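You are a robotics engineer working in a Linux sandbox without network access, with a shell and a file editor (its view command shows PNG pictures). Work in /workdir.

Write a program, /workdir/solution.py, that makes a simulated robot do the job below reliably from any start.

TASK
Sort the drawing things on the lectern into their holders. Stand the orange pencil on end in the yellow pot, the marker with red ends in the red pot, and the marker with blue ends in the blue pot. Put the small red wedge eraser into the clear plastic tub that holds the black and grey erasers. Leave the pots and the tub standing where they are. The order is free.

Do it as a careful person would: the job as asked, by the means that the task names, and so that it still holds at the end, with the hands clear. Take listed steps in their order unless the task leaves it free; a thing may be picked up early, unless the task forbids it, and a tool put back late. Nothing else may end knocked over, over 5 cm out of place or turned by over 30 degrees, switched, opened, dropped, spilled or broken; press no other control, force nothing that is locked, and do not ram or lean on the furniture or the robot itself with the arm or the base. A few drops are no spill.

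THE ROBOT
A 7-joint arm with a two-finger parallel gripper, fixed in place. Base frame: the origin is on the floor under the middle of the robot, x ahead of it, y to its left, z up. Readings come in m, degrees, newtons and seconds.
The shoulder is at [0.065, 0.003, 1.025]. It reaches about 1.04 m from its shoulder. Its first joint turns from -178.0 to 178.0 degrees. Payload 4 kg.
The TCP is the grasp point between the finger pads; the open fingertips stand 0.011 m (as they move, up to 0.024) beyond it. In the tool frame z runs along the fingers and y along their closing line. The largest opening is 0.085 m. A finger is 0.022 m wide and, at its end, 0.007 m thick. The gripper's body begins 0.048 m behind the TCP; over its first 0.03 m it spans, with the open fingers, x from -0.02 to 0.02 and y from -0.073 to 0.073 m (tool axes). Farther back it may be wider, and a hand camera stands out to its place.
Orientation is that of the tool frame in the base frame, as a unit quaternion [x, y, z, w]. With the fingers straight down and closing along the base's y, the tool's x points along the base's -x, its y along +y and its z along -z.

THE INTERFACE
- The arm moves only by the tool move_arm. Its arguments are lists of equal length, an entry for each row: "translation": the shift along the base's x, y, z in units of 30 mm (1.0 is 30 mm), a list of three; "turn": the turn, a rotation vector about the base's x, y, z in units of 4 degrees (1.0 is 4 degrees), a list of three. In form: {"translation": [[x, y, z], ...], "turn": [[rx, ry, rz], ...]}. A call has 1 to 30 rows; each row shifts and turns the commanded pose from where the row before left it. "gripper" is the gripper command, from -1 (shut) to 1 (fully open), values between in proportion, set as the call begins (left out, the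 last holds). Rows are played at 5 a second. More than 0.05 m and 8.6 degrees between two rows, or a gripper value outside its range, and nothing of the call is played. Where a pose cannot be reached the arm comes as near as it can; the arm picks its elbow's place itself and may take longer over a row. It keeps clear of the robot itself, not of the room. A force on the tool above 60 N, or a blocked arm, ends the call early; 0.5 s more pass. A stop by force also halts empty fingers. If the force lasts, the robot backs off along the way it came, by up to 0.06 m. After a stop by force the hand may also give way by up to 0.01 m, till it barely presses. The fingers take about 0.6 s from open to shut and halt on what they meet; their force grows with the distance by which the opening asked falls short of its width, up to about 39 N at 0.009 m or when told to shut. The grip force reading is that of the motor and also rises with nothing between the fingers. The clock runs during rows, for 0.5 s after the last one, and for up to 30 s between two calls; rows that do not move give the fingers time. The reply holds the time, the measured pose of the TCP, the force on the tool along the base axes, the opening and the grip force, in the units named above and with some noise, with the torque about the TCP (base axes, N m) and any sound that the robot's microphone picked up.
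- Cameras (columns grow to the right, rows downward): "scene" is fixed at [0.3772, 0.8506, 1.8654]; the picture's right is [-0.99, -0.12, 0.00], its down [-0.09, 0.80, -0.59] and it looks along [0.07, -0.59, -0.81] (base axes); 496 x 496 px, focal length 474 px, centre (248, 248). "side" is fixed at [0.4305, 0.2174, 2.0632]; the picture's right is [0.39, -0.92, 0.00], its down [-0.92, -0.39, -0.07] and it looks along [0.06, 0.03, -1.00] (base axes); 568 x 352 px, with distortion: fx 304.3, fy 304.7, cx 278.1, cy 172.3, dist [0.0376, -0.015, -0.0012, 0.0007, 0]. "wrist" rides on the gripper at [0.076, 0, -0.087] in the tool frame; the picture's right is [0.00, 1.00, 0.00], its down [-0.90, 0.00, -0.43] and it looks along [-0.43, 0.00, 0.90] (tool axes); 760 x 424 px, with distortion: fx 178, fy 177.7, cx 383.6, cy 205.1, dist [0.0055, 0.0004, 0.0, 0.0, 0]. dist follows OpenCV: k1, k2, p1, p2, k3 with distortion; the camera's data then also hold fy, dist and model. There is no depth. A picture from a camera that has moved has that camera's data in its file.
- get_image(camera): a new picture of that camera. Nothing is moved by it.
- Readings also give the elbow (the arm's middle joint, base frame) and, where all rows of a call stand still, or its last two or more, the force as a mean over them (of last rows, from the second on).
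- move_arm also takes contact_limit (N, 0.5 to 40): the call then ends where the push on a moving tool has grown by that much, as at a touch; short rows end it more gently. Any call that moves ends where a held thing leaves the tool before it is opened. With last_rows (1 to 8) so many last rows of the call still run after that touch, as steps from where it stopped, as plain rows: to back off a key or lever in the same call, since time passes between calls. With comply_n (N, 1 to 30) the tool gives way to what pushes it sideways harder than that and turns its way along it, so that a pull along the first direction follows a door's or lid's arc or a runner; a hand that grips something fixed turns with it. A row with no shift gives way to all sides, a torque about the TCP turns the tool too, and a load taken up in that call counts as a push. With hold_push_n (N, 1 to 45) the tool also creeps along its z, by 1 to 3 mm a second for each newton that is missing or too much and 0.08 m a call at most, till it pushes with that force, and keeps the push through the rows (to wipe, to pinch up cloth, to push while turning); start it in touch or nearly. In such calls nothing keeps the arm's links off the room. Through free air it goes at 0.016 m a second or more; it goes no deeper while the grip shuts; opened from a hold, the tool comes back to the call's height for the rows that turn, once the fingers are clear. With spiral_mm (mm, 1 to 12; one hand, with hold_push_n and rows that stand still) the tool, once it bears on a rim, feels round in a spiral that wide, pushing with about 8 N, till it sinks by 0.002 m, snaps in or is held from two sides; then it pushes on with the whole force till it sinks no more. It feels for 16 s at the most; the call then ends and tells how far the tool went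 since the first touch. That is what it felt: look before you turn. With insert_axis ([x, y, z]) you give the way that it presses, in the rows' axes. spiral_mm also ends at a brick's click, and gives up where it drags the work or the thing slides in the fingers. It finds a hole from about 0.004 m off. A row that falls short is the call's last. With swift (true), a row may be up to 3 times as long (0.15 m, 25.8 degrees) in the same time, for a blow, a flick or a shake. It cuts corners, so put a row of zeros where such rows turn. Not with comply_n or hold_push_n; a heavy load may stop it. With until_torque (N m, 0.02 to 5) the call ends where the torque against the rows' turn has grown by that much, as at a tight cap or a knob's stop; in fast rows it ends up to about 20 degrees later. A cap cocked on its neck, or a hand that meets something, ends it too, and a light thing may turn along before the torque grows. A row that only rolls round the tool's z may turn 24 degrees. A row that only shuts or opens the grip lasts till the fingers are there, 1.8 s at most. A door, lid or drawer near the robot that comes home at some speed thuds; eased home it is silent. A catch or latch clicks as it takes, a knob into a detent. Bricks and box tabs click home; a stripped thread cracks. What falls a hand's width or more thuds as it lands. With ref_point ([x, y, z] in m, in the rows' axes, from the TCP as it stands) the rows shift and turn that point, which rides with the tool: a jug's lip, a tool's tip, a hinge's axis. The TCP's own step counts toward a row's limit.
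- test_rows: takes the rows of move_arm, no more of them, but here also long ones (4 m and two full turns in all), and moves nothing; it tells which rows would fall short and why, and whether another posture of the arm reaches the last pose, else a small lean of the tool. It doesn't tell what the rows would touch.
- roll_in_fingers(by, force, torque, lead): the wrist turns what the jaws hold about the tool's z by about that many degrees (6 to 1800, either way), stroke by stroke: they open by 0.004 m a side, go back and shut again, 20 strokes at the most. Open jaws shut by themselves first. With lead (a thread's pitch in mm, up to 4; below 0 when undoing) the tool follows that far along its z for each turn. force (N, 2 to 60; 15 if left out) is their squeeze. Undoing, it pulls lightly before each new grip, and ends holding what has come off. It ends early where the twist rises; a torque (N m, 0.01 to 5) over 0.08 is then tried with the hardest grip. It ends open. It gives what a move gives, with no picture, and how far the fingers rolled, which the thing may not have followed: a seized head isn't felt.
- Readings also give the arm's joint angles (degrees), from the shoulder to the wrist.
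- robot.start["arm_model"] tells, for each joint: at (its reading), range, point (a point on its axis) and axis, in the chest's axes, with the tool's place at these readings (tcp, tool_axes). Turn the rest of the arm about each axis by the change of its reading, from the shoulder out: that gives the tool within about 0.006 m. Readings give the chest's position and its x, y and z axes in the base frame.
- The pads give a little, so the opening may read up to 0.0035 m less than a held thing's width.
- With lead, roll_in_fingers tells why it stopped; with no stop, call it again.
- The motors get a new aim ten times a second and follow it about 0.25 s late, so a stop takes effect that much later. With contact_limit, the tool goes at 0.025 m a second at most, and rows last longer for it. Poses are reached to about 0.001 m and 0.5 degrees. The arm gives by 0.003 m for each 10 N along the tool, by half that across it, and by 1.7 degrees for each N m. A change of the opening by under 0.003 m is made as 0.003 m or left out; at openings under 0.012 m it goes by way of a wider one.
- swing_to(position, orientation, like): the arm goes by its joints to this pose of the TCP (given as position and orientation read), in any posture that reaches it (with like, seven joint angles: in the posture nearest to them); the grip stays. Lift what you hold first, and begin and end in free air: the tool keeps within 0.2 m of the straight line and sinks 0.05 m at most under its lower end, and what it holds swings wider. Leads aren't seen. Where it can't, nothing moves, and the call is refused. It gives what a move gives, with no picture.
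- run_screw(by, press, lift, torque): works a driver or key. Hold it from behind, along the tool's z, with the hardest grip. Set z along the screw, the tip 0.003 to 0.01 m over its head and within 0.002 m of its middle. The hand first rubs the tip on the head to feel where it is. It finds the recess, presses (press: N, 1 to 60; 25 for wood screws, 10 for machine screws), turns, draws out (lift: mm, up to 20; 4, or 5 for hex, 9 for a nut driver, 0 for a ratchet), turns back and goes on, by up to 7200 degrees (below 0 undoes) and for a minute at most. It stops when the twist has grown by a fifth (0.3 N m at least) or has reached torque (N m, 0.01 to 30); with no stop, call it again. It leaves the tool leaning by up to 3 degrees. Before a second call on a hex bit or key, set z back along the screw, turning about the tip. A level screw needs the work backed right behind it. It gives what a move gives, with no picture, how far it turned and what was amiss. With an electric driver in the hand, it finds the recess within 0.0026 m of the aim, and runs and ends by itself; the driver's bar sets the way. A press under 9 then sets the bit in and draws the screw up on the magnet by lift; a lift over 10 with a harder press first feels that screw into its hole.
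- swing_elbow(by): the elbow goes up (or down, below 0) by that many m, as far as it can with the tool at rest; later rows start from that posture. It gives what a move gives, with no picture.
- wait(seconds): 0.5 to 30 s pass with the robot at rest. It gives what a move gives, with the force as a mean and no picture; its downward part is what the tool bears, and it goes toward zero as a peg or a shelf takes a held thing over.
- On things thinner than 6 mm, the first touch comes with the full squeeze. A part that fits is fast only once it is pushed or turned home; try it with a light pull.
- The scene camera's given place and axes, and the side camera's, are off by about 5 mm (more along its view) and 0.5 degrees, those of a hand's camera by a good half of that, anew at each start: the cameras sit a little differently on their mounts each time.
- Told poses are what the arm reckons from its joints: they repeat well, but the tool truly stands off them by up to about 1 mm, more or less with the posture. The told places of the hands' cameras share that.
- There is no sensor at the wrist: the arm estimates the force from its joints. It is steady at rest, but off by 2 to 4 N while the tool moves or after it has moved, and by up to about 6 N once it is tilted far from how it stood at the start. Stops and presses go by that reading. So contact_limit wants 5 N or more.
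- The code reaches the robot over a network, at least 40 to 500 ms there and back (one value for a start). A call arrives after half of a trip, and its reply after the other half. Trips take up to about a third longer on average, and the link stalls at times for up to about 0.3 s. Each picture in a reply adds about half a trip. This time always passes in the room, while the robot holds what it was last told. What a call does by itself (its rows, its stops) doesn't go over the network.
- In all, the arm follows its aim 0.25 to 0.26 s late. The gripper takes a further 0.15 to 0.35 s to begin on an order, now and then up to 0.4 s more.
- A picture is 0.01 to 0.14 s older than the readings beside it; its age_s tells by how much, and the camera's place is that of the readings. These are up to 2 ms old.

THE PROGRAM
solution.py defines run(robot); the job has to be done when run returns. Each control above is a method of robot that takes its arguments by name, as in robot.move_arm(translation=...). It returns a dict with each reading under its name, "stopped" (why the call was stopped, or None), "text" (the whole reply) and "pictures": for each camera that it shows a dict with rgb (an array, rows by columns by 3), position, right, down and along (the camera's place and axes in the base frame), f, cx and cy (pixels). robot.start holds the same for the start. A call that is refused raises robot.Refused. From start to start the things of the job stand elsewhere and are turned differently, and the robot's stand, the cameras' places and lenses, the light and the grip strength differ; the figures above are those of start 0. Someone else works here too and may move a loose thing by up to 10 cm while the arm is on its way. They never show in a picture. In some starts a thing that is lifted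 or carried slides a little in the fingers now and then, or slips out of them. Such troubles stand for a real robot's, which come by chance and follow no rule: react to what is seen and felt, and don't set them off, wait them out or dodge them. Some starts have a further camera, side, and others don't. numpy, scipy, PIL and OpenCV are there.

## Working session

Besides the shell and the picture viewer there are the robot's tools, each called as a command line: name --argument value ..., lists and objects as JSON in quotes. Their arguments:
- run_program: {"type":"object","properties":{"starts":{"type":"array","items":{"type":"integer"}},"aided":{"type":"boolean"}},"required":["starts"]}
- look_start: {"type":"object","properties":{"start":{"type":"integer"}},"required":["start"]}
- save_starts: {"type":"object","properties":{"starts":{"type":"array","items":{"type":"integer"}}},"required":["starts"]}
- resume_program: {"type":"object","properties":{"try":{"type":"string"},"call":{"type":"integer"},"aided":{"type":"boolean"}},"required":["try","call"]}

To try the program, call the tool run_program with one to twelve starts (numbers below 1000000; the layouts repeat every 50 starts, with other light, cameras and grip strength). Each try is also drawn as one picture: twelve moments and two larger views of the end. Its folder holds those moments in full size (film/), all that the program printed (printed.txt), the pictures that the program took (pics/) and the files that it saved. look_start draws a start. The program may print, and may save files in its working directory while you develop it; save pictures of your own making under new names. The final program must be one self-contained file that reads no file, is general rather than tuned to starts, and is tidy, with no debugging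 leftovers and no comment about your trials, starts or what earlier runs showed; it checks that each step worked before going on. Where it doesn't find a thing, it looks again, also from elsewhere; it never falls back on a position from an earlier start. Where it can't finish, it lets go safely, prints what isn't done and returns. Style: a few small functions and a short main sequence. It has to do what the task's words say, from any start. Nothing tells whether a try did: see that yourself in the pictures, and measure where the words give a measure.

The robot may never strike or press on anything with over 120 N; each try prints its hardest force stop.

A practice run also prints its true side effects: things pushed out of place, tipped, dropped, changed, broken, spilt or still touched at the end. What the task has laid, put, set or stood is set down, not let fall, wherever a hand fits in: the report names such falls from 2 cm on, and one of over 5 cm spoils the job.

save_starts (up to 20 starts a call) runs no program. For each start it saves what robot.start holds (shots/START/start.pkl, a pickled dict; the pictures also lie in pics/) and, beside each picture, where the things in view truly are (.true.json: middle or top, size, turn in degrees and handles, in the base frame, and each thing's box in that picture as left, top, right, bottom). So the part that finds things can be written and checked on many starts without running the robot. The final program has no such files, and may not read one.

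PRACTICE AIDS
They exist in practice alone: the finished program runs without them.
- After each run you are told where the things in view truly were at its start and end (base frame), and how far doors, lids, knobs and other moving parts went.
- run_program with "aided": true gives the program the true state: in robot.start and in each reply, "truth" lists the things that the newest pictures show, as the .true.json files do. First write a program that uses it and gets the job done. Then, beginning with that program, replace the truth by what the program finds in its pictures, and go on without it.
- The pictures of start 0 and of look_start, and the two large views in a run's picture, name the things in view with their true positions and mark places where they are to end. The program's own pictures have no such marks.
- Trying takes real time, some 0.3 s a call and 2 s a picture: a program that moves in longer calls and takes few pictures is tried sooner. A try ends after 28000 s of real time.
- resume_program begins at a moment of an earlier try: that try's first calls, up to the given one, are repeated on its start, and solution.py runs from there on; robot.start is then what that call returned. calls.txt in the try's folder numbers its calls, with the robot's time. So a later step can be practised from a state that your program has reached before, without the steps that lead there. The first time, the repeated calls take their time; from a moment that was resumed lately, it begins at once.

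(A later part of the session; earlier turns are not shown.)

```bash
cd /workdir; wc -l dev/p*.py; cat dev/p0_head.py dev/p1_see.py
```

```text
   34 dev/p0_head.py
  378 dev/p1_see.py
  267 dev/p2_old.py
  315 dev/p2_plan.py
  332 dev/p3_act.py
   51 dev/p4_debug.py
   33 dev/p5_faults.py
 1410 total
"""Sort the drawing things on the lectern into their holders.

Things are found by fitting their shapes to coloured patches in the pictures. Grips and
ways are chosen with a model of the hand and the arm. A stick is gripped aslant near one
end, turned upright and lowered onto its pot's floor. Units: metres and radians.
"""
from collections import Counter, namedtuple
from contextlib import suppress
from itertools import combinations, islice, product

import cv2
import numpy as np
from numpy.linalg import norm
from scipy.optimize import least_squares
from scipy.spatial.transform import Rotation

UP = np.array([0.0, 0.0, 1.0])
# Hue from, hue to (degrees) and least saturation.
COLOURS = {"red": (-25, 12, 0.3), "orange": (12, 30, 0.27), "yellow": (28, 70, 0.3), "blue": (200, 245, 0.22)}

# bands: the stretches along the thing that have its colour, from its middle towards its foot.
Item = namedtuple("Item", "name colour holder length radius bands")
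PENCIL = Item("pencil", "orange", "yellow", 0.174, 0.0037, ((-0.087, 0.065),))
ERASER = Item("eraser", "red", "tub", 0.022, 0.0055, ())
RED_MARKER = Item("red marker", "red", "red", 0.144, 0.0075, ((-0.072, -0.045), (0.045, 0.072)))
BLUE_MARKER = RED_MARKER._replace(name="blue marker", colour="blue", holder="blue")
ITEMS = (PENCIL, ERASER, RED_MARKER, BLUE_MARKER)

Holder = namedtuple("Holder", "foot_radius rim_radius height floor")
POT = Holder(0.038, 0.039, 0.100, 0.006)
TUB = Holder(0.066, 0.080, 0.069, 0.004)
POTS = ("yellow", "red", "blue")
HOLDERS = {"tub": TUB, **dict.fromkeys(POTS, POT)}


# ---------------------------------------------------------------- shapes

def unit(v):
    return v / np.maximum(norm(v, axis=-1, keepdims=True), 1e-9)


def heading(angle):
    return np.stack([np.cos(angle), np.sin(angle), np.zeros_like(angle)], axis=-1)


def circle(centre, radius, count=24):
    return centre + radius * heading(np.arange(count) * 2 * np.pi / count)


def pot_shape(foot):
    """A shape is a list of convex parts, each given by points on it."""
    return [np.vstack([circle(foot, POT.foot_radius), circle(foot + POT.height * UP, POT.rim_radius)])]


def item_shape(item, lie):
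    """The coloured parts of a thing. A lie is its middle followed by its direction."""
    middle, along = lie[:3], unit(lie[3:])
    across = unit(np.cross(along, UP + [1e-3, 2e-3, 0]))
    frame = np.array([across, np.cross(across, along), along])
    if item is ERASER:
        corners = circle(np.zeros(3), 0.0105, 3)[:, [0, 2, 1]] @ frame
        top = np.vstack([circle(middle + corner, 0.003, 8) for corner in corners])
        return [np.vstack([top - item.radius * UP, top + item.radius * UP])]
    ring = middle + circle(np.zeros(3), item.radius, 16) @ frame
    return [np.vstack([ring + a * along, ring + b * along]) for a, b in item.bands]


def ends(item, lie):
    """The top end and the foot of a thing."""
    return lie[:3] + np.outer([-0.5, 0.5], item.length * unit(lie[3:]))


def body(item, lie):
    """Points round the whole of a thing."""
    return (ends(item, lie)[:, None] + item.radius * np.vstack([np.eye(3), -np.eye(3)])).reshape(-1, 3)


def hand_shape(opening):
    """Fingers, linkages and palm in the tool frame, as far as they hide the wrist camera's view."""
    inner = opening / 2 + 0.004
    boxes = [((-0.015, 0.015), (-0.04, 0.04), (-0.07, -0.046))]
    for side in (-1, 1):
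        boxes.append(((-0.012, 0.012), (side * inner, side * (inner + 0.011)), (-0.02, 0.024)))
        boxes.append(((-0.02, 0.02), (side * inner, side * (inner + 0.04)), (-0.07, -0.018)))
    return [np.array(list(product(*box))) for box in boxes]


# ---------------------------------------------------------------- pictures

Patch = namedtuple("Patch", "middle outline edge")


class Shot:
    """One picture with its camera. `free` marks the pixels clear of the hand, `bare` those clear of the pots too."""

    def __init__(self, picture, hand=()):
        self.origin = np.array(picture["position"])
        self.axes = np.array([picture[key] for key in ("right", "down", "along")])
        self.focal = np.array([picture["f"], picture.get("fy", picture["f"])])
        self.centre = np.array([picture["cx"], picture["cy"]]) - 0.5
        self.k1, self.k2 = picture.get("dist", (0, 0))[:2]
        rgb = cv2.GaussianBlur(np.float32(picture["rgb"]) / 255, (0, 0), 0.6)
        cast = np.median((rgb + 0.01) / (rgb.mean(2, keepdims=True) + 0.01), axis=(0, 1))
        self.rgb, self.glare = rgb / cast, rgb[..., :2].min(2) > 0.85
        # Overexposed yellow has red and green near their top, and only blue short of it.
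        washed = self.glare & (rgb[..., 1] - rgb[..., 2] > 0.15)
        mended = np.where(washed[..., None], np.float32([1, 0.92, 0.6]), self.rgb)
        hue, self.saturation, value = cv2.split(cv2.cvtColor(mended, cv2.COLOR_RGB2HSV))
        self.hue, self.chroma = (hue + 60) % 360 - 60, self.saturation * value
        self.vivid = self.chroma > np.maximum(0.04, 0.45 * cv2.dilate(self.chroma, np.ones((5, 5))))
        self.free = self.bare = ~self.cover(hand)

    def bulge(self, flat):
        square = np.minimum((flat ** 2).sum(-1, keepdims=True), 9)
        return 1 + self.k1 * square + self.k2 * square ** 2

    def pixels(self, points):
        local = (points - self.origin) @ self.axes.T
        flat = local[..., :2] / np.maximum(local[..., 2:], 0.01)
        return flat * self.bulge(flat) * self.focal + self.centre

    def ray(self, pixel):
        flat = (pixel - self.centre) / self.focal
        return unit(np.append(flat / self.bulge(flat), 1) @ self.axes)

    def at_height(self, pixel, z):
        ray = self.ray(pixel)
        return self.origin + ray * (z - self.origin[2]) / min(ray[2], -1e-3)

    def at(self, mask, points):
        u, v = np.moveaxis(np.int32(np.round(self.pixels(points))), -1, 0)
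        return np.pad(mask, 1)[np.clip(v + 1, 0, mask.shape[0] + 1), np.clip(u + 1, 0, mask.shape[1] + 1)]

    def hulls(self, shape):
        spots = [self.pixels(part) for part in shape]
        return [s[cv2.convexHull(np.float32(s), returnPoints=False)[:, 0]] for s in spots]

    def fill(self, outlines):
        mask = np.zeros(self.hue.shape, np.uint8)
        for outline in outlines:
            cv2.fillPoly(mask, [np.int32(np.round(outline))], 1)
        return mask > 0

    def cover(self, shape, grow=0):
        mask = np.uint8(self.fill(self.hulls(shape)))
        return cv2.dilate(mask, np.ones((2 * grow + 1,) * 2)) > 0

    def coloured(self, colour):
        low, high, saturation = COLOURS[colour]
        return self.vivid & (self.hue > low) & (self.hue < high) & (self.saturation > saturation)

    def patches(self, colour, free):
        """The largest patches of a colour. `edge` leaves out where a patch may go on unseen."""
        mask = np.uint8(self.coloured(colour) & free)
        inner = cv2.erode(np.uint8(free), np.ones((5, 5)), borderValue=0) > 0
        outlines = [o[:, 0] for o in cv2.findContours(mask, cv2.RETR_EXTERNAL, cv2.CHAIN_APPROX_NONE)[0]]
        outlines.sort(key=cv2.contourArea, reverse=True)
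        found = [Patch(o.mean(0), o, o[inner[o[:, 1], o[:, 0]]]) for o in outlines[:20]]
        return [patch for patch in found if len(patch.edge) >= 8]


def outside(points, hull):
    """How far each point lies outside a convex outline (below 0: inside)."""
    normals = unit(np.roll(hull, -1, 0) - hull) @ [[0, -1], [1, 0]]
    return (points @ normals.T - (hull * normals).sum(1)).max(1)


def fit(shape, guess, views, ties):
    """Fit shape(x) to the patches of views [(shot, free, patches)], keeping ties(x) small.

    Returns x and the worst overlap, from 0 to 1, of the shape with a view's patches.
    """
    edges = [np.vstack([patch.edge for patch in patches]) for _, _, patches in views]
    edges = [edge[::1 + len(edge) // 400] for edge in edges]

    def misfit(y, tolerance):
        x, swell, parts = y[:-1], y[-1], shape(y[:-1])
        terms = [np.ravel(ties(x)), [swell / 0.3]]
        for (shot, _, _), edge in zip(views, edges):
            gap = np.min([outside(edge, hull) for hull in shot.hulls(parts)], axis=0) + 0.45 + swell
            terms.append(np.sign(gap) * tolerance * np.sqrt(np.log1p((gap / tolerance) ** 2) * 100 / len(gap)))
        return np.concatenate(terms)

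    y = np.append(guess, 0.0)
    for tolerance in (8.0, 1.0):
        y = least_squares(misfit, y, args=(tolerance,), x_scale="jac", max_nfev=25, ftol=1e-4).x
    return y[:-1], min(overlap(shape(y[:-1]), *view) for view in views)


def overlap(shape, shot, free, patches):
    """Common area over joint area. At least half of the shape has to be in view."""
    hulls = shot.hulls(shape)
    seen = np.argwhere(shot.fill([patch.outline for patch in patches]) & free)[:, ::-1]
    sample = seen[::1 + len(seen) // 2000]
    common = len(seen) * np.mean(np.min([outside(sample, hull) for hull in hulls], axis=0) < 0)
    whole = sum(cv2.contourArea(np.float32(hull)) for hull in hulls)
    drawn = shot.fill(hulls)
    in_view = min(whole * (drawn & free).sum() / max(drawn.sum(), 1), (drawn & free).sum())
    return common / max(in_view + len(seen) - common, whole / 2)


def best(fits, least):
    """The x of the fit with the best overlap, or None if none has `least`."""
    x, score = max(fits, key=lambda f: f[1], default=(None, 0))
    return x if score >= least else None


# ---------------------------------------------------------------- finding things

def in_reach(point):
    return norm(point[:2]) < 1.1


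def meet(origins, rays):
    """The point nearest to all these rays."""
    across = [np.eye(3) - np.outer(ray, ray) for ray in rays]
    return np.linalg.lstsq(sum(across), sum(a @ o for a, o in zip(across, origins)), rcond=None)[0]


def gauge_pots(shot):
    """The feet of the pots by colour, their distance judged from their size alone."""
    feet = {}
    for colour in POTS:
        fits = []
        for patch in shot.patches(colour, shot.free)[:3]:
            distance = 0.095 * shot.focal[0] / np.sqrt(cv2.contourArea(patch.outline) + 1)
            guess = shot.origin + distance * shot.ray(patch.middle) - POT.height / 2 * UP
            if in_reach(guess) and shot.coloured(colour)[shot.fill([patch.outline])].mean() > 0.7:
                fits.append(fit(pot_shape, guess, [(shot, shot.free, [patch])], lambda x: []))
        feet[colour] = best(fits, 0.85)
    return {colour: foot for colour, foot in feet.items() if foot is not None}


def find_table(shots):
    """A spot on the top amid the pots, from where they appear in different pictures."""
    spots, half = [], POT.height / 2 * UP
    for (a, feet_a), (b, feet_b) in combinations([(shot.origin, gauge_pots(shot)) for shot in shots], 2):
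        for colour in feet_a.keys() & feet_b.keys():
            rays = unit(np.array([feet_a[colour] - a, feet_b[colour] - b]) + half)
            if norm(feet_a[colour] - feet_b[colour]) < 0.04 and rays[0] @ rays[1] < 0.95:
                spots.append(meet([a, b], rays) - half)
    return np.median(spots, axis=0) if spots else None


def unnotched(patch):
    hull = cv2.convexHull(patch.outline)[:, 0]
    return Patch(patch.middle, hull, patch.edge[outside(patch.edge, hull) > -2])


def find_pot(shot, colour, table):
    """A stick in front of a pot cuts a notch into its patch, so the second try is with the notches filled."""
    def fits(patches):
        for patch in patches:
            guess = shot.at_height(patch.middle, table + POT.height / 2) - POT.height / 2 * UP
            if in_reach(guess) and len(patch.edge) > 50:
                yield fit(pot_shape, guess, [(shot, shot.free, [patch])], lambda x: (x[2] - table) / 1e-4)

    patches = shot.patches(colour, shot.free)[:3]
    foot = best(fits(patches), 0.78)
    return best(fits(map(unnotched, patches)), 0.88) if foot is None else foot


def fit_flat(item, guess, view):
    def ties(lie):
        return np.array([lie[2] - guess[2], lie[5] / 10, norm(lie[3:]) - 1]) / 1e-4
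    return fit(lambda lie: item_shape(item, lie), guess, [view], ties)


def find_marker(item, shot, free, table):
    """Two caps, the right way apart, with a pale barrel between them."""
    fits = []
    for caps in combinations(shot.patches(item.colour, free), 2):
        a, b = (shot.at_height(cap.middle, table + item.radius) for cap in caps)
        if abs(norm(b - a) - 0.115) < 0.025 and in_reach(a):
            u, v = np.int32(np.round(np.linspace(caps[0].middle, caps[1].middle, 21))).T
            if np.median(shot.rgb[v, u].min(1)[6:15]) > 0.8 * shot.rgb[v, u].max(1)[[0, -1]].mean():
                fits.append(fit_flat(item, np.append((a + b) / 2, unit(b - a)), (shot, free, caps)))
    return best(fits, 0.5)


def find_eraser(shot, free, table):
    fits = []
    for patch in shot.patches(ERASER.colour, free):
        spots = np.array([shot.at_height(pixel, table + ERASER.radius) for pixel in patch.outline[::2]])
        reflection = np.median(shot.chroma[shot.fill([patch.outline])]) < 0.13
        if 0.012 < np.ptp(spots, axis=0).max() < 0.05 and in_reach(spots[0]) and not reflection:
            guesses = [np.append(spots.mean(0), heading(angle)) for angle in np.radians([0, 40, 80])]
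            fits += [fit_flat(ERASER, guess, (shot, free, [patch])) for guess in guesses]
    return best(fits, 0.58)


def streaks(shot):
    """The long, thin orange patches: for each its two tips, and whether they are seen to end there."""
    inner = cv2.erode(np.uint8(shot.bare), np.ones((17, 17)), borderValue=0)
    for patch in shot.patches(PENCIL.colour, shot.bare):
        _, spread, (along, _) = np.linalg.svd(patch.outline - patch.middle, full_matrices=False)
        reach = patch.outline @ along
        tips = np.array([patch.outline[abs(reach - end) < 1.5].mean(0) for end in (reach.min(), reach.max())])
        if 5 * spread[1] < spread[0] and np.ptp(reach) > 25:
            yield tips, inner[tuple(np.int32(tips).T[::-1])]


def find_pencil(shot, table, tub):
    """The pencil either lies flat, or rests its point in the tub and leans on the rim."""
    def misfit(lie, tips, sure, leaning):
        marks = np.array(PENCIL.bands[0]) + (0 if leaning else 0.011)
        gaps, (u, v) = shot.pixels(lie[:3] + np.outer(marks, lie[3:])) - tips, unit(tips[1] - tips[0])
        short = gaps @ [u, v] * [1, -1]
        top, point = ends(PENCIL, lie) - np.append(tub[:2], table + PENCIL.radius)
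        rests = [point[2] / 0.002, top[2] / 0.002]
        if leaning:
            at_rim = point + (top - point) * (TUB.height - point[2]) / max(top[2] - point[2], 0.01)
            rests[1:] = (norm(at_rim[:2]) - TUB.rim_radius) / 0.004, (norm(point[:2]) - TUB.foot_radius) / 0.008
        return np.r_[gaps @ [v, -u], np.where(sure, short, np.maximum(short, 0)) / 3, rests, (norm(lie[3:]) - 1) / 0.001]

    fits = []
    for (tips, sure), order, leaning in product(streaks(shot), (1, -1), (True, False)):
        tips, sure = tips[::order], sure[::order]
        high, low = shot.at_height(tips[0], table + 0.075 * leaning), shot.at_height(tips[1], table + 0.01)
        in_tub = norm((low - tub)[:2]) < TUB.rim_radius
        if 0.07 < norm(low - high) < 0.2 and in_reach(low) and leaning == in_tub and sure.any():
            guess = np.append((low + high) / 2, unit(low - high))
            result = least_squares(misfit, guess, args=(tips, sure, leaning), loss="soft_l1", x_scale="jac", max_nfev=50)
            fits.append((result.x, leaning - result.cost))
    return best(fits, -4)


def find_tub(shot, table, last):
    """The tub has no colour: look for the edges of its rim and floor, as two rings one above the other."""
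    step, scores = 0.001, []
    span = 0.085 + min(shot.origin[2] - table, 0.4)
    offsets = np.meshgrid(*[np.arange(-span, span, step)] * 2)
    grid = np.append(shot.origin[:2], table) + np.stack([*offsets, 0 * offsets[0]], axis=-1)
    x, y = np.meshgrid(*[np.arange(-85, 86) * step] * 2)
    for radius, height in ((TUB.rim_radius, TUB.height), (TUB.foot_radius, TUB.floor)):
        where = np.float32(shot.pixels(grid + height * UP))
        grey = cv2.GaussianBlur(cv2.remap(np.log(shot.rgb.mean(2) + 0.05), where, None, cv2.INTER_LINEAR), (0, 0), 1)
        valid = cv2.erode(cv2.remap(np.float32(shot.free), where, None, cv2.INTER_NEAREST), np.ones((7, 7)))
        slope = cv2.Scharr(grey, -1, 1, 0) / 32 + 1j * cv2.Scharr(grey, -1, 0, 1) / 32
        edges = np.complex64(valid * slope ** 2 / (abs(slope) ** 2 + 0.012 ** 2))
        ring = np.exp(-((np.hypot(x, y) - radius) / 0.0015) ** 2)
        ring = np.complex64(ring * np.exp(2j * np.arctan2(y, x)) / ring.sum())
        scores.append(sum(cv2.matchTemplate(part(edges), part(ring), cv2.TM_CCORR) for part in (np.real, np.imag)))
    feet, score = grid[85:-85, 85:-85].reshape(-1, 3), np.minimum(*scores).ravel()
    if last is not None:
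        score += 0.07 * (norm(feet - last, axis=1) < 0.12) + 0.1 * (norm(feet - last, axis=1) < 0.015)
    return best([(feet[score.argmax()], score.max())], 0.48)


def resting(item, foot):
    """The ways that a stick can stand in a pot: against the rim, or free and upright."""
    room = POT.rim_radius - 0.003 - item.radius
    leaning = product([*circle(0, room, 18), *circle(0, room / 2, 8), np.zeros(3)], circle(0, room, 60))
    upright = [(spot, spot) for ring in range(10) for spot in circle(0, room * ring / 9, 6 * ring + 1)]
    low, high = np.swapaxes([*leaning, *upright], 0, 1)
    along = unit(low - high + (POT.floor - POT.height) * UP)
    return np.hstack([foot + low + POT.floor * UP - item.length / 2 * along, along])


def find_standing(item, shot, foot, last):
    """Try the ways that a stick can lean in its pot, for one with the right colours along its upper half."""
    lies = resting(item, foot)
    marks = np.append(np.linspace(0.004 - item.length / 2, -0.005, 24), -0.012 - item.length / 2)
    spots = lies[:, None, :3] + marks[:, None] * lies[:, None, 3:]
    across = unit(np.cross(lies[:, None, 3:], shot.origin - spots))
    spots += item.radius * np.cross(across, lies[:, None, 3:])
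    depth = foot[2] + POT.height - spots[..., 2]
    at_rim = spots + (shot.origin - spots) * (depth / (shot.origin - spots)[..., 2])[..., None]
    free = shot.at(shot.free, spots) & (marks > -item.length / 2)
    past_rim = norm((at_rim - foot)[..., :2], axis=-1) - POT.rim_radius
    in_mouth = past_rim < -0.007
    coloured, in_view = shot.coloured(item.colour), free & (in_mouth | (depth < 0))
    if item is PENCIL:
        signs = [(shot.at(coloured, spots), in_view & part) for part in (in_mouth, depth < 0)]
        signs += [(~shot.at(coloured, spots + aside * across), in_view) for aside in (-0.011, 0.011)]
        # Seen end-on, it can't be told from the orange shade in the pot.
        signs += [(norm(np.gradient(shot.pixels(spots), axis=1), axis=-1) * in_view.sum(1, keepdims=True) > float(__import__('os').environ.get('ML',14)), in_view)]
    else:
        barrel, white = marks - item.bands[0][1], shot.rgb.min(2)
        pale = (shot.saturation < 0.42) & (white > 1.5 * np.median(white[shot.cover(pot_shape(foot))]))
        signs = [(shot.at(coloured, spots), in_view & (barrel < 0)),
                 (shot.at(pale, spots), in_view & (abs(past_rim) > 0.005) & (barrel > 0.002) & (barrel < 0.025))]
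    scores = np.min([(right & counts).sum(1) / np.maximum(counts.sum(1), 4) for right, counts in signs], axis=0)
    goes_on = shot.at(coloured, spots[:, -1]) & (item is PENCIL or ~in_mouth[:, -1])
    change = 0 if last is None else norm(lies[:, 3:] - last[3:], axis=1)
    return lies[np.argmax(scores - 0.3 * goes_on - 0.2 * change)] if scores.max() >= 0.75 else None


def find_held(item, shot, pose, held):
    """How a stick lies in the tool frame now, judged from its free end: it may have slid or swivelled."""
    def moved(slide, swivel, side=0, skew=0):
        turn = Rotation.from_rotvec([0, swivel, 0])
        middle = PAD + turn.apply(held[:3] - PAD + slide * held[3:] + [0, side, 0])
        return np.r_[middle, turn.apply(held[3:] + [0, skew, 0])]

    def shape(x):
        return [to_base(pose, item_shape(item._replace(radius=item.radius + 0.0006), moved(*x))[-1])]

    swept = np.vstack([body(item, moved(*x)) for x in product((-0.03, 0.04), (-0.6, 0, 0.6), (-0.005, 0.005))])
    shaded = np.array(list(product((0,), (-0.04, 0.04), (-0.08, 0.034))))
    free = shot.free & shot.cover([to_base(pose, swept)]) & ~shot.cover([to_base(pose, shaded)])
    x = best([fit(shape, [0, swivel, 0, 0], [(shot, free, [patch])], lambda x: x / (0.01, 0.2, 0.003, 0.02))
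              for patch, swivel in product(shot.patches(item.colour, free)[:2], (-0.3, 0.3))], 0.68)
    # The camera looks along the swivel's plane, so the first few degrees of it can't be trusted.
    return held if x is None else moved(x[0], x[1] - np.clip(x[1], -0.06, 0.06))


def stands_there(shot, colour, foot, hidden):
    """Whether a pot's colour fills the part of the picture where it is expected."""
    coloured = shot.coloured(colour)
    expected = shot.cover(pot_shape(foot)) & shot.free & ~shot.cover(hidden, 4) & (coloured | ~shot.glare)
    return expected.sum() < 500 or coloured[expected].mean() > 0.6
```

```bash
cd /workdir; cat dev/p2_plan.py
```

```text
# ---------------------------------------------------------------- poses and ways

# A pose is x, y, z of the TCP, the tool's lean (a level rotation vector) and its twist about the vertical.
DOWN = np.diag([-1.0, 1.0, -1.0])
PAD = np.array([0, 0, 0.008])
CAMERA = np.array([0.076, 0, -0.087])
FINGER_BALLS = 4

# One choice of how to take a thing or to set it down. `held` is the thing's lie in the tool frame.
Choice = namedtuple("Choice", "cost stops opening held style")
# A way leads over `poses`, the last of which are its choice's stops, and ends with the arm at `joints`.
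Way = namedtuple("Way", "cost poses joints choice")


def hand_balls(opening):
    """The hand as balls (x, y, z, radius in the tool frame): fingers first, then linkages, cameras and wrist."""
    side = opening / 2
    linkage = ((side + 0.014, -0.028, 0.018), (0.8 * side + 0.025, -0.05, 0.022), (0.048, -0.075, 0.021))
    return np.array(
        [(0, s * (side + 0.003), z, 0.012) for s in (-1, 1) for z in (0.012, -0.008)]
        + [(0, s * y, z, r) for s in (-1, 1) for y, z, r in linkage]
        + [(0, 0, -0.07, 0.028), (-0.042, 0, -0.106, 0.026), (0.08, 0, -0.104, 0.023)]
        + [(0.058, y, -0.158, 0.026) for y in (-0.028, 0.028)]
        + [(0, 0, z, 0.043) for z in (-0.12, -0.16, -0.2, -0.24)] + [(0, 0, -0.31, 0.07)])


def fingertips(opening):
    return np.array(list(product((-0.011, 0.011), (-opening / 2 - 0.005, opening / 2 + 0.005), (0.024,))))


def rotations(poses):
    turns = poses.reshape(-1, 6)[:, 3:]
    whole = Rotation.from_rotvec(turns * [1, 1, 0]) * Rotation.from_rotvec(turns * UP)
    return (whole.as_matrix() @ DOWN).reshape(poses.shape[:-1] + (3, 3))


def as_pose(position, rotation):
    lean = unit(np.cross(-UP, rotation[:, 2])) * np.arccos(np.clip(-rotation[2, 2], -1, 1))
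    rest = Rotation.from_rotvec(-lean).as_matrix() @ rotation @ DOWN
    return np.r_[position, lean[:2], np.arctan2(rest[1, 0], rest[0, 0])]


def to_base(poses, points):
    return poses[..., None, :3] + points @ np.swapaxes(rotations(poses), -1, -2)


def shifted(pose, shift):
    return pose + np.r_[shift, 0, 0, 0]


def turned(vector, axis, degrees):
    return Rotation.from_rotvec(axis * np.radians(degrees)).apply(vector)


def unwound(poses):
    """The same poses, with no twist of over half a turn from one to the next."""
    poses = np.array(poses)
    poses[..., 5] = np.unwrap(poses[..., 5], axis=-1)
    return poses


def between(poses, counts):
    """Poses along the legs, `counts` to each leg, after the first pose."""
    legs = [np.linspace(poses[..., i, :], poses[..., i + 1, :], n + 1, axis=-2)[..., 1:, :] for i, n in enumerate(counts)]
    return np.concatenate(legs, axis=-2)


def frame(along, towards):
    towards = unit(towards - along * (towards @ along))
    return np.column_stack([along, np.cross(towards, along), towards])


def holding(point, along, towards, held_point, held_along):
    """The pose that brings a held thing's point to `point` and its direction to `along`,
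    with the fingers coming at it the way of `towards`."""
    rotation = frame(along, towards) @ frame(held_along, np.cross(held_along, [0, 1, 0])).T
    return as_pose(point - rotation @ held_point, rotation)


class ArmModel:
    """Predicts the joints along many ways at once: the arm moves them as little as it can."""

    def __init__(self, start):
        model, chest = start["arm_model"], np.array(start["chest position"])
        self.zero, self.limits = np.radians(model["at"]), np.radians(model["range"]).T
        self.axes, self.points = unit(np.array(model["axis"])), model["point"] + chest
        self.tcp, self.tool = model["tcp"] + chest, np.transpose(model["tool_axes"])
        self.shoulder = np.append(self.points[0, :2], self.points[1, 2])
        self.stretch = norm(self.points[3] - self.points[1]) + norm(self.points[5] - self.points[3])
        self.hand_length = norm(self.tcp - self.points[5])

    def forward(self, joints):
        rotation, shift, axes, points = np.tile(np.eye(3), (len(joints), 1, 1)), 0, [], []
        for axis, point, angle in zip(self.axes, self.points, (joints - self.zero).T):
            axes.append(rotation @ axis)
            points.append(rotation @ point + shift)
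            rotation = rotation @ Rotation.from_rotvec(np.outer(angle, axis)).as_matrix()
            shift = points[-1] - rotation @ point
        return rotation @ self.tcp + shift, rotation @ self.tool, np.stack(axes, 1), np.stack(points, 1)

    def step(self, joints, position, rotation):
        """One step towards the pose. Returns the joints, and the miss and elbow height before it."""
        at, tool, axes, points = self.forward(joints)
        miss = np.hstack([position - at, 0.3 * Rotation.from_matrix(rotation @ np.swapaxes(tool, 1, 2)).as_rotvec()])
        effect = np.concatenate([np.cross(axes, at[:, None] - points), 0.3 * axes], axis=2)
        for _ in range(2):
            change = (effect @ np.linalg.solve(np.swapaxes(effect, 1, 2) @ effect + 1e-4 * np.eye(6), miss[..., None]))[..., 0]
            stuck = ((joints <= self.limits[0]) & (change < 0)) | ((joints >= self.limits[1]) & (change > 0))
            effect = effect * ~stuck[..., None]
        return np.clip(joints + np.clip(change, -0.4, 0.4), *self.limits), norm(miss, axis=1), points[:, 3, 2]

    def track(self, joints, paths):
        joints, trace, tools = np.tile(joints, (len(paths), 1)), [], rotations(paths)
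        for i in range(paths.shape[1]):
            for _ in range(3):
                joints, miss, elbow = self.step(joints, paths[:, i, :3], tools[:, i])
            trace.append((joints, miss, elbow))
        return [np.stack(column, 1) for column in zip(*trace)]

    def to_shoulder(self, poses):
        return self.shoulder - poses[..., :3] + self.hand_length * rotations(poses)[..., 2]

    def spare_reach(self, poses):
        return self.stretch - norm(self.to_shoulder(poses), axis=-1)

    def drawn_in(self, pose):
        """The pose, moved level towards the robot where it would stretch the arm."""
        x, y, z = self.to_shoulder(pose)
        excess = np.hypot(x, y) - np.sqrt(max((self.stretch - 0.012) ** 2 - z ** 2, 0))
        return shifted(pose, max(excess, 0) * unit(np.array([x, y, 0])))


class World:
    """What is known: the top, the holders' feet, how the things lie, which are put away, and what has failed."""

    def __init__(self, middle):
        self.middle, self.table = middle, middle[2]
        self.feet, self.lies, self.lifted, self.done, self.tried = {}, {}, set(), set(), Counter()

    def clearance(self, poses, balls, item):
        """The least gap, at each pose, between the balls and all but `item`. Fingers and load may touch the top."""
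        spots, radii = to_base(poses, balls[..., :3]), balls[..., 3]
        height, index = spots[..., 2] - self.table, np.arange(balls.shape[-2])

        def from_holder(name, top):
            holder = HOLDERS[name]
            radial = norm(spots[..., :2] - self.feet[name][:2], axis=-1) - np.interp(height, (0, holder.height), holder[:2])
            return np.hypot(radial, np.maximum(height - top, 0))

        gaps = [np.where((index >= FINGER_BALLS) & (index < len(hand_balls(0))), height, 1.0)]
        gaps += [from_holder(name, HOLDERS[name].height) for name in self.feet]
        for other in self.lies.keys() - {item}:
            middle, along = np.split(self.lies[other], 2)
            reach = np.clip((spots - middle) @ along, -other.length / 2, other.length / 2)
            gaps.append(norm(spots - middle - reach[..., None] * along, axis=-1) - other.radius)
            if other in self.done and other is not ERASER:
                # Its lean is in doubt, so the room above its pot is better left alone.
                gaps += [gaps[-1] - 0.008, np.maximum(from_holder(other.holder, other.length), radii + 0.01)]
        return (np.min(gaps, axis=0) - radii).min(-1)

    def hidden(self, poses, points):
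        """Whether a pot stands between the wrist camera, at any of the poses, and any of the points."""
        eyes = to_base(np.array(poses), CAMERA[None])
        at_rim = points + (eyes - points) * ((self.table + POT.height - points[:, 2]) / (eyes - points)[..., 2])[..., None]
        sights = np.linspace(np.broadcast_to(points, at_rim.shape), at_rim, 4)[..., None, :2]
        feet = np.reshape([self.feet[name][:2] for name in POTS if name in self.feet], (-1, 2))
        return (norm(sights - feet, axis=-1) < POT.rim_radius + 0.012).any()


def loaded(choice, item):
    """The balls of the hand and of the thing in it."""
    return np.vstack([hand_balls(choice.opening), np.c_[np.linspace(*ends(item, choice.held), 8), np.full(8, item.radius)]])


def shortfall(value, wanted):
    return np.maximum(1 - value / wanted, 0) ** 2


def ways(model, world, start, joints, choices, item=None, carrying=False):
    """Clear and reachable ways from `start`, the better first.

    A way rises, crosses over and then runs straight through the stops of one of the choices.
    """
    stops = unwound([choice.stops for choice in choices])
    balls = np.array([loaded(c, item) if carrying else hand_balls(c.opening) for c in choices])[:, None]
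    legs = [3] * (stops.shape[1] - 1)
    gaps = world.clearance(between(np.hstack([stops[:, :1], stops]), [1] + legs), balls, item).min(1)
    spare = model.spare_reach(stops[:, -2:]).min(1)
    costs = [choice.cost for choice in choices] + 4 * shortfall(gaps, 0.025) + shortfall(spare, 0.04)
    order = [i for i in np.argsort(costs) if gaps[i] > 0.001 and spare[i] > 0.004]
    for first in range(0, min(len(order), 120), 20):
        crossings = [(i, poses) for i in order[first:first + 20] for poses in over(model, world, start, stops[i])]
        index, poses = (np.array(column) for column in zip(*crossings))
        paths = between(poses, [3, 16, 3] + legs)
        trace, miss, elbow = model.track(joints, paths)
        gap = world.clearance(paths[:, 1:22], balls[index], item).min(1)
        least = np.minimum(world.clearance(start, balls[index], item)[:, 0] - 0.001, 0.006)
        lowest = (to_base(paths[:, 2:19], balls[index, ..., :3])[..., 2] - balls[index, ..., 3]).min((1, 2)) - world.table
        room = np.minimum(trace - model.limits[0], model.limits[1] - trace)
        total = (costs[index] + 3 * shortfall(gap, 0.035) + 20 * np.maximum(POT.height + 0.01 - lowest, 0)
                 + 0.5 * shortfall(room.min((1, 2)), 0.2) + 4 * shortfall(room.min((1, 2)), 0.04)
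                 + 0.5 * shortfall(room[:, 21:].min((1, 2)), 0.25) + 0.3 * shortfall(abs(trace[..., 1]).min(1), 0.15)
                 + 2 * shortfall(trace[..., 5].min(1), 0.35)
                 + 0.03 * abs(np.diff(trace, axis=1)).sum((1, 2)) + 0.5 * norm(np.diff(poses[..., :3], axis=1), axis=2).sum(1))
        good = (miss.max(1) < 0.004) & (gap > least) & (elbow.min(1) > world.table + 0.22)
        taken = set()
        for k in np.argsort(total):
            if good[k] and index[k] not in taken:
                taken.add(index[k])
                yield Way(total[k], poses[k], trace[k, -1], choices[index[k]])


def over(model, world, start, stops):
    """Variants of the crossing: how high, and which way round."""
    for level, winding in product((0, 0.15, 0.2, 0.25, 0.3), (0, 1)):
        poses = unwound([start, start, stops[0], *stops])
        poses[2:, 5] -= winding * 2 * np.pi * np.sign(poses[2, 5] - start[5])
        for i in (1, 2):
            if poses[i, 2] < world.table + level:
                poses[i, 2] = world.table + level
                poses[i] = model.drawn_in(poses[i])
        yield poses


def beside(model, pose, by):
    """The pose moved along the fingers' closing line, to the side nearer to the robot."""
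    side = unit(rotations(pose)[:, 1] * [1, 1, 0])
    return model.drawn_in(shifted(pose, side * by * np.sign(side @ model.to_shoulder(pose) + 1e-9)))


def grip_styles(item, lie):
    """Styles to grip: which way along the thing, how far behind its middle, and the hand's slant, roll and skew."""
    if item is ERASER:
        return product(range(0, 360, 60), (0.0,), (105, 90, 80, 70, 60), (0,), (0, -20, 20))
    if lie[5] < -0.15:
        return product((0,), (0.045, 0.035, 0.025), (45, 55, 65, 75), (0, -10, 10, -20, 20, -30, 30), (0,))
    backs = item.length / 2 - np.array([0.02, 0.032])
    return product((0, 180), backs, (40, 50, 60, 70, 85), (0, -7, 7), (0, -15, 15, -30, 30))


def grip(model, world, item, style):
    """The choice to take a thing in this style. Its stops: a look from higher up, the hover and the grip."""
    (way_round, back, slant, roll, skew), lie = style, world.lies[item]
    spot = lie[:3] - back * turned(lie[3:], UP, way_round)
    along = turned(lie[3:], UP, way_round + skew)
    towards = turned(frame(along, -UP)[:, 2], along, roll)
    held_along = turned(UP, np.array([0, 1, 0]), slant)
    opening = 0.038 if item is ERASER else 2 * item.radius + 0.021 + abs(skew) * 0.0004
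    pose = holding(spot, along, towards, PAD, held_along)
    lift = max(world.table + 0.0015 - to_base(pose, fingertips(opening))[:, 2].min(), 0)
    pose = shifted(pose, lift * UP)
    held = np.r_[(spot + back * along - pose[:3]) @ rotations(pose), held_along]
    hover = model.drawn_in(shifted(pose, -0.06 * unit(towards + (0.5 * held_along[2] - 1.3 * along[2]) * along)))
    look = model.drawn_in(shifted(hover, max(world.table + 0.15 - hover[2], 0.02) * UP))
    cost = abs(slant - (90 if item is ERASER else 50)) / 50 + abs(roll) / (10 if lift else 60) + abs(skew) / 20
    cost += 2 * world.hidden([look, hover], ends(item, lie))
    if skew:
        swung = np.c_[np.linspace(*ends(item, held), 8), np.full(8, item.radius)]
        cost += 10 * shortfall(world.clearance(pose, np.vstack([hand_balls(0), swung]), item), 0.005)
    return Choice(cost + world.tried[item, style], [look, hover, pose], opening, held, style)


def setting_styles(item):
    """Styles to set down: where the fingers head, and how the thing leans above the holder and in it."""
    leans = ((0, 0), (-15, -15), (15, 15)) if item is ERASER else ((7, 7), (-7, -7), (-30, -7))
    return product(range(0, 360, 15), leans)


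def setting(model, world, item, held, style):
    """The choice to set a held thing down in this style. Its stops: a look from beside, above the holder, and in it."""
    holder, foot = HOLDERS[item.holder], world.feet[item.holder]
    towards, leans = heading(np.radians(style[0])), np.radians(style[1])
    spots = foot + np.outer([holder.height + 0.033, holder.floor], UP)
    if item is ERASER:
        above, down = (holding(spot + item.radius * UP, np.cos(lean) * towards + np.sin(lean) * UP, -UP, held[:3], held[3:])
                       for spot, lean in zip(spots, leans))
        look, cost, opening = beside(model, shifted(above, 0.03 * UP), 0.02), 2 * abs(leans[1]), 0.029
    else:
        look, above, down = (holding(spot, -np.cos(lean) * UP - np.sin(lean) * towards, towards, ends(item, held)[1], held[3:])
                             for spot, lean in zip(spots[[0, 0, 1]], (np.arccos(held[5]) - 0.5, *leans)))
        look = beside(model, np.r_[foot[:2], look[2] + 0.01, look[3:]], 0.07)
        top = foot + 0.06 * np.sign(leans[1]) * towards
        waiting = [norm((lie[:3] - top)[:2]) for other, lie in world.lies.items() if other not in world.done | {item}]
        cost = 1.2 * max(0.12 - leans[0], 0) + 3 * max(norm(down[3:5]) - 1.1, 0) + 5 * shortfall(np.array(waiting), 0.16).sum()
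        opening = 2 * item.radius + 0.014
    return Choice(cost + world.tried[item, style], [look, model.drawn_in(above), down], opening, held, style)


def set_ways(model, world, start, joints, item, held):
    choices = [setting(model, world, item, held, style) for style in setting_styles(item)]
    return ways(model, world, start, joints, choices, item, carrying=True)


def pick_ways(model, world, start, joints, item):
    """Ways to a grip from which the holder can be reached as well, the better first."""
    found, choices = [], [grip(model, world, item, style) for style in grip_styles(item, world.lies[item])]
    for way in islice(ways(model, world, start, joints, choices, item), 24):
        if len(found) >= 4 or (found and way.cost > min(found)[0] - 0.5):
            break
        joints_up = model.track(way.joints, way.poses[None, -2:-1])[0][0, -1]
        for onward in islice(set_ways(model, world, way.poses[-2], joints_up, item, way.choice.held), 1):
            found.append((way.cost + onward.cost, len(found), way))
    return [way for _, _, way in sorted(found)]


def lookout(model, world, spot):
    """A pose from which the wrist camera looks down on a spot, and a good posture for it."""
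    x, y = (spot - model.shoulder)[:2]
    azimuth, distance = np.arctan2(y, x), np.clip(np.hypot(x, y), 0.4, 0.8)
    position = model.shoulder * [1, 1, 0] + (0.13 + 0.58 * distance) * heading(azimuth) + (world.table + 0.28) * UP
    along = np.cos(distance - 0.35) * heading(azimuth) + np.sin(distance - 0.35) * UP
    pose = holding(position, along, -UP, np.zeros(3), np.array([1.0, 0, 0]))
    return pose, model.track(np.r_[azimuth, np.radians([16, 0, 56, 0, 98, 0])], np.tile(pose, (1, 3, 1)))[0][0, -1]
```

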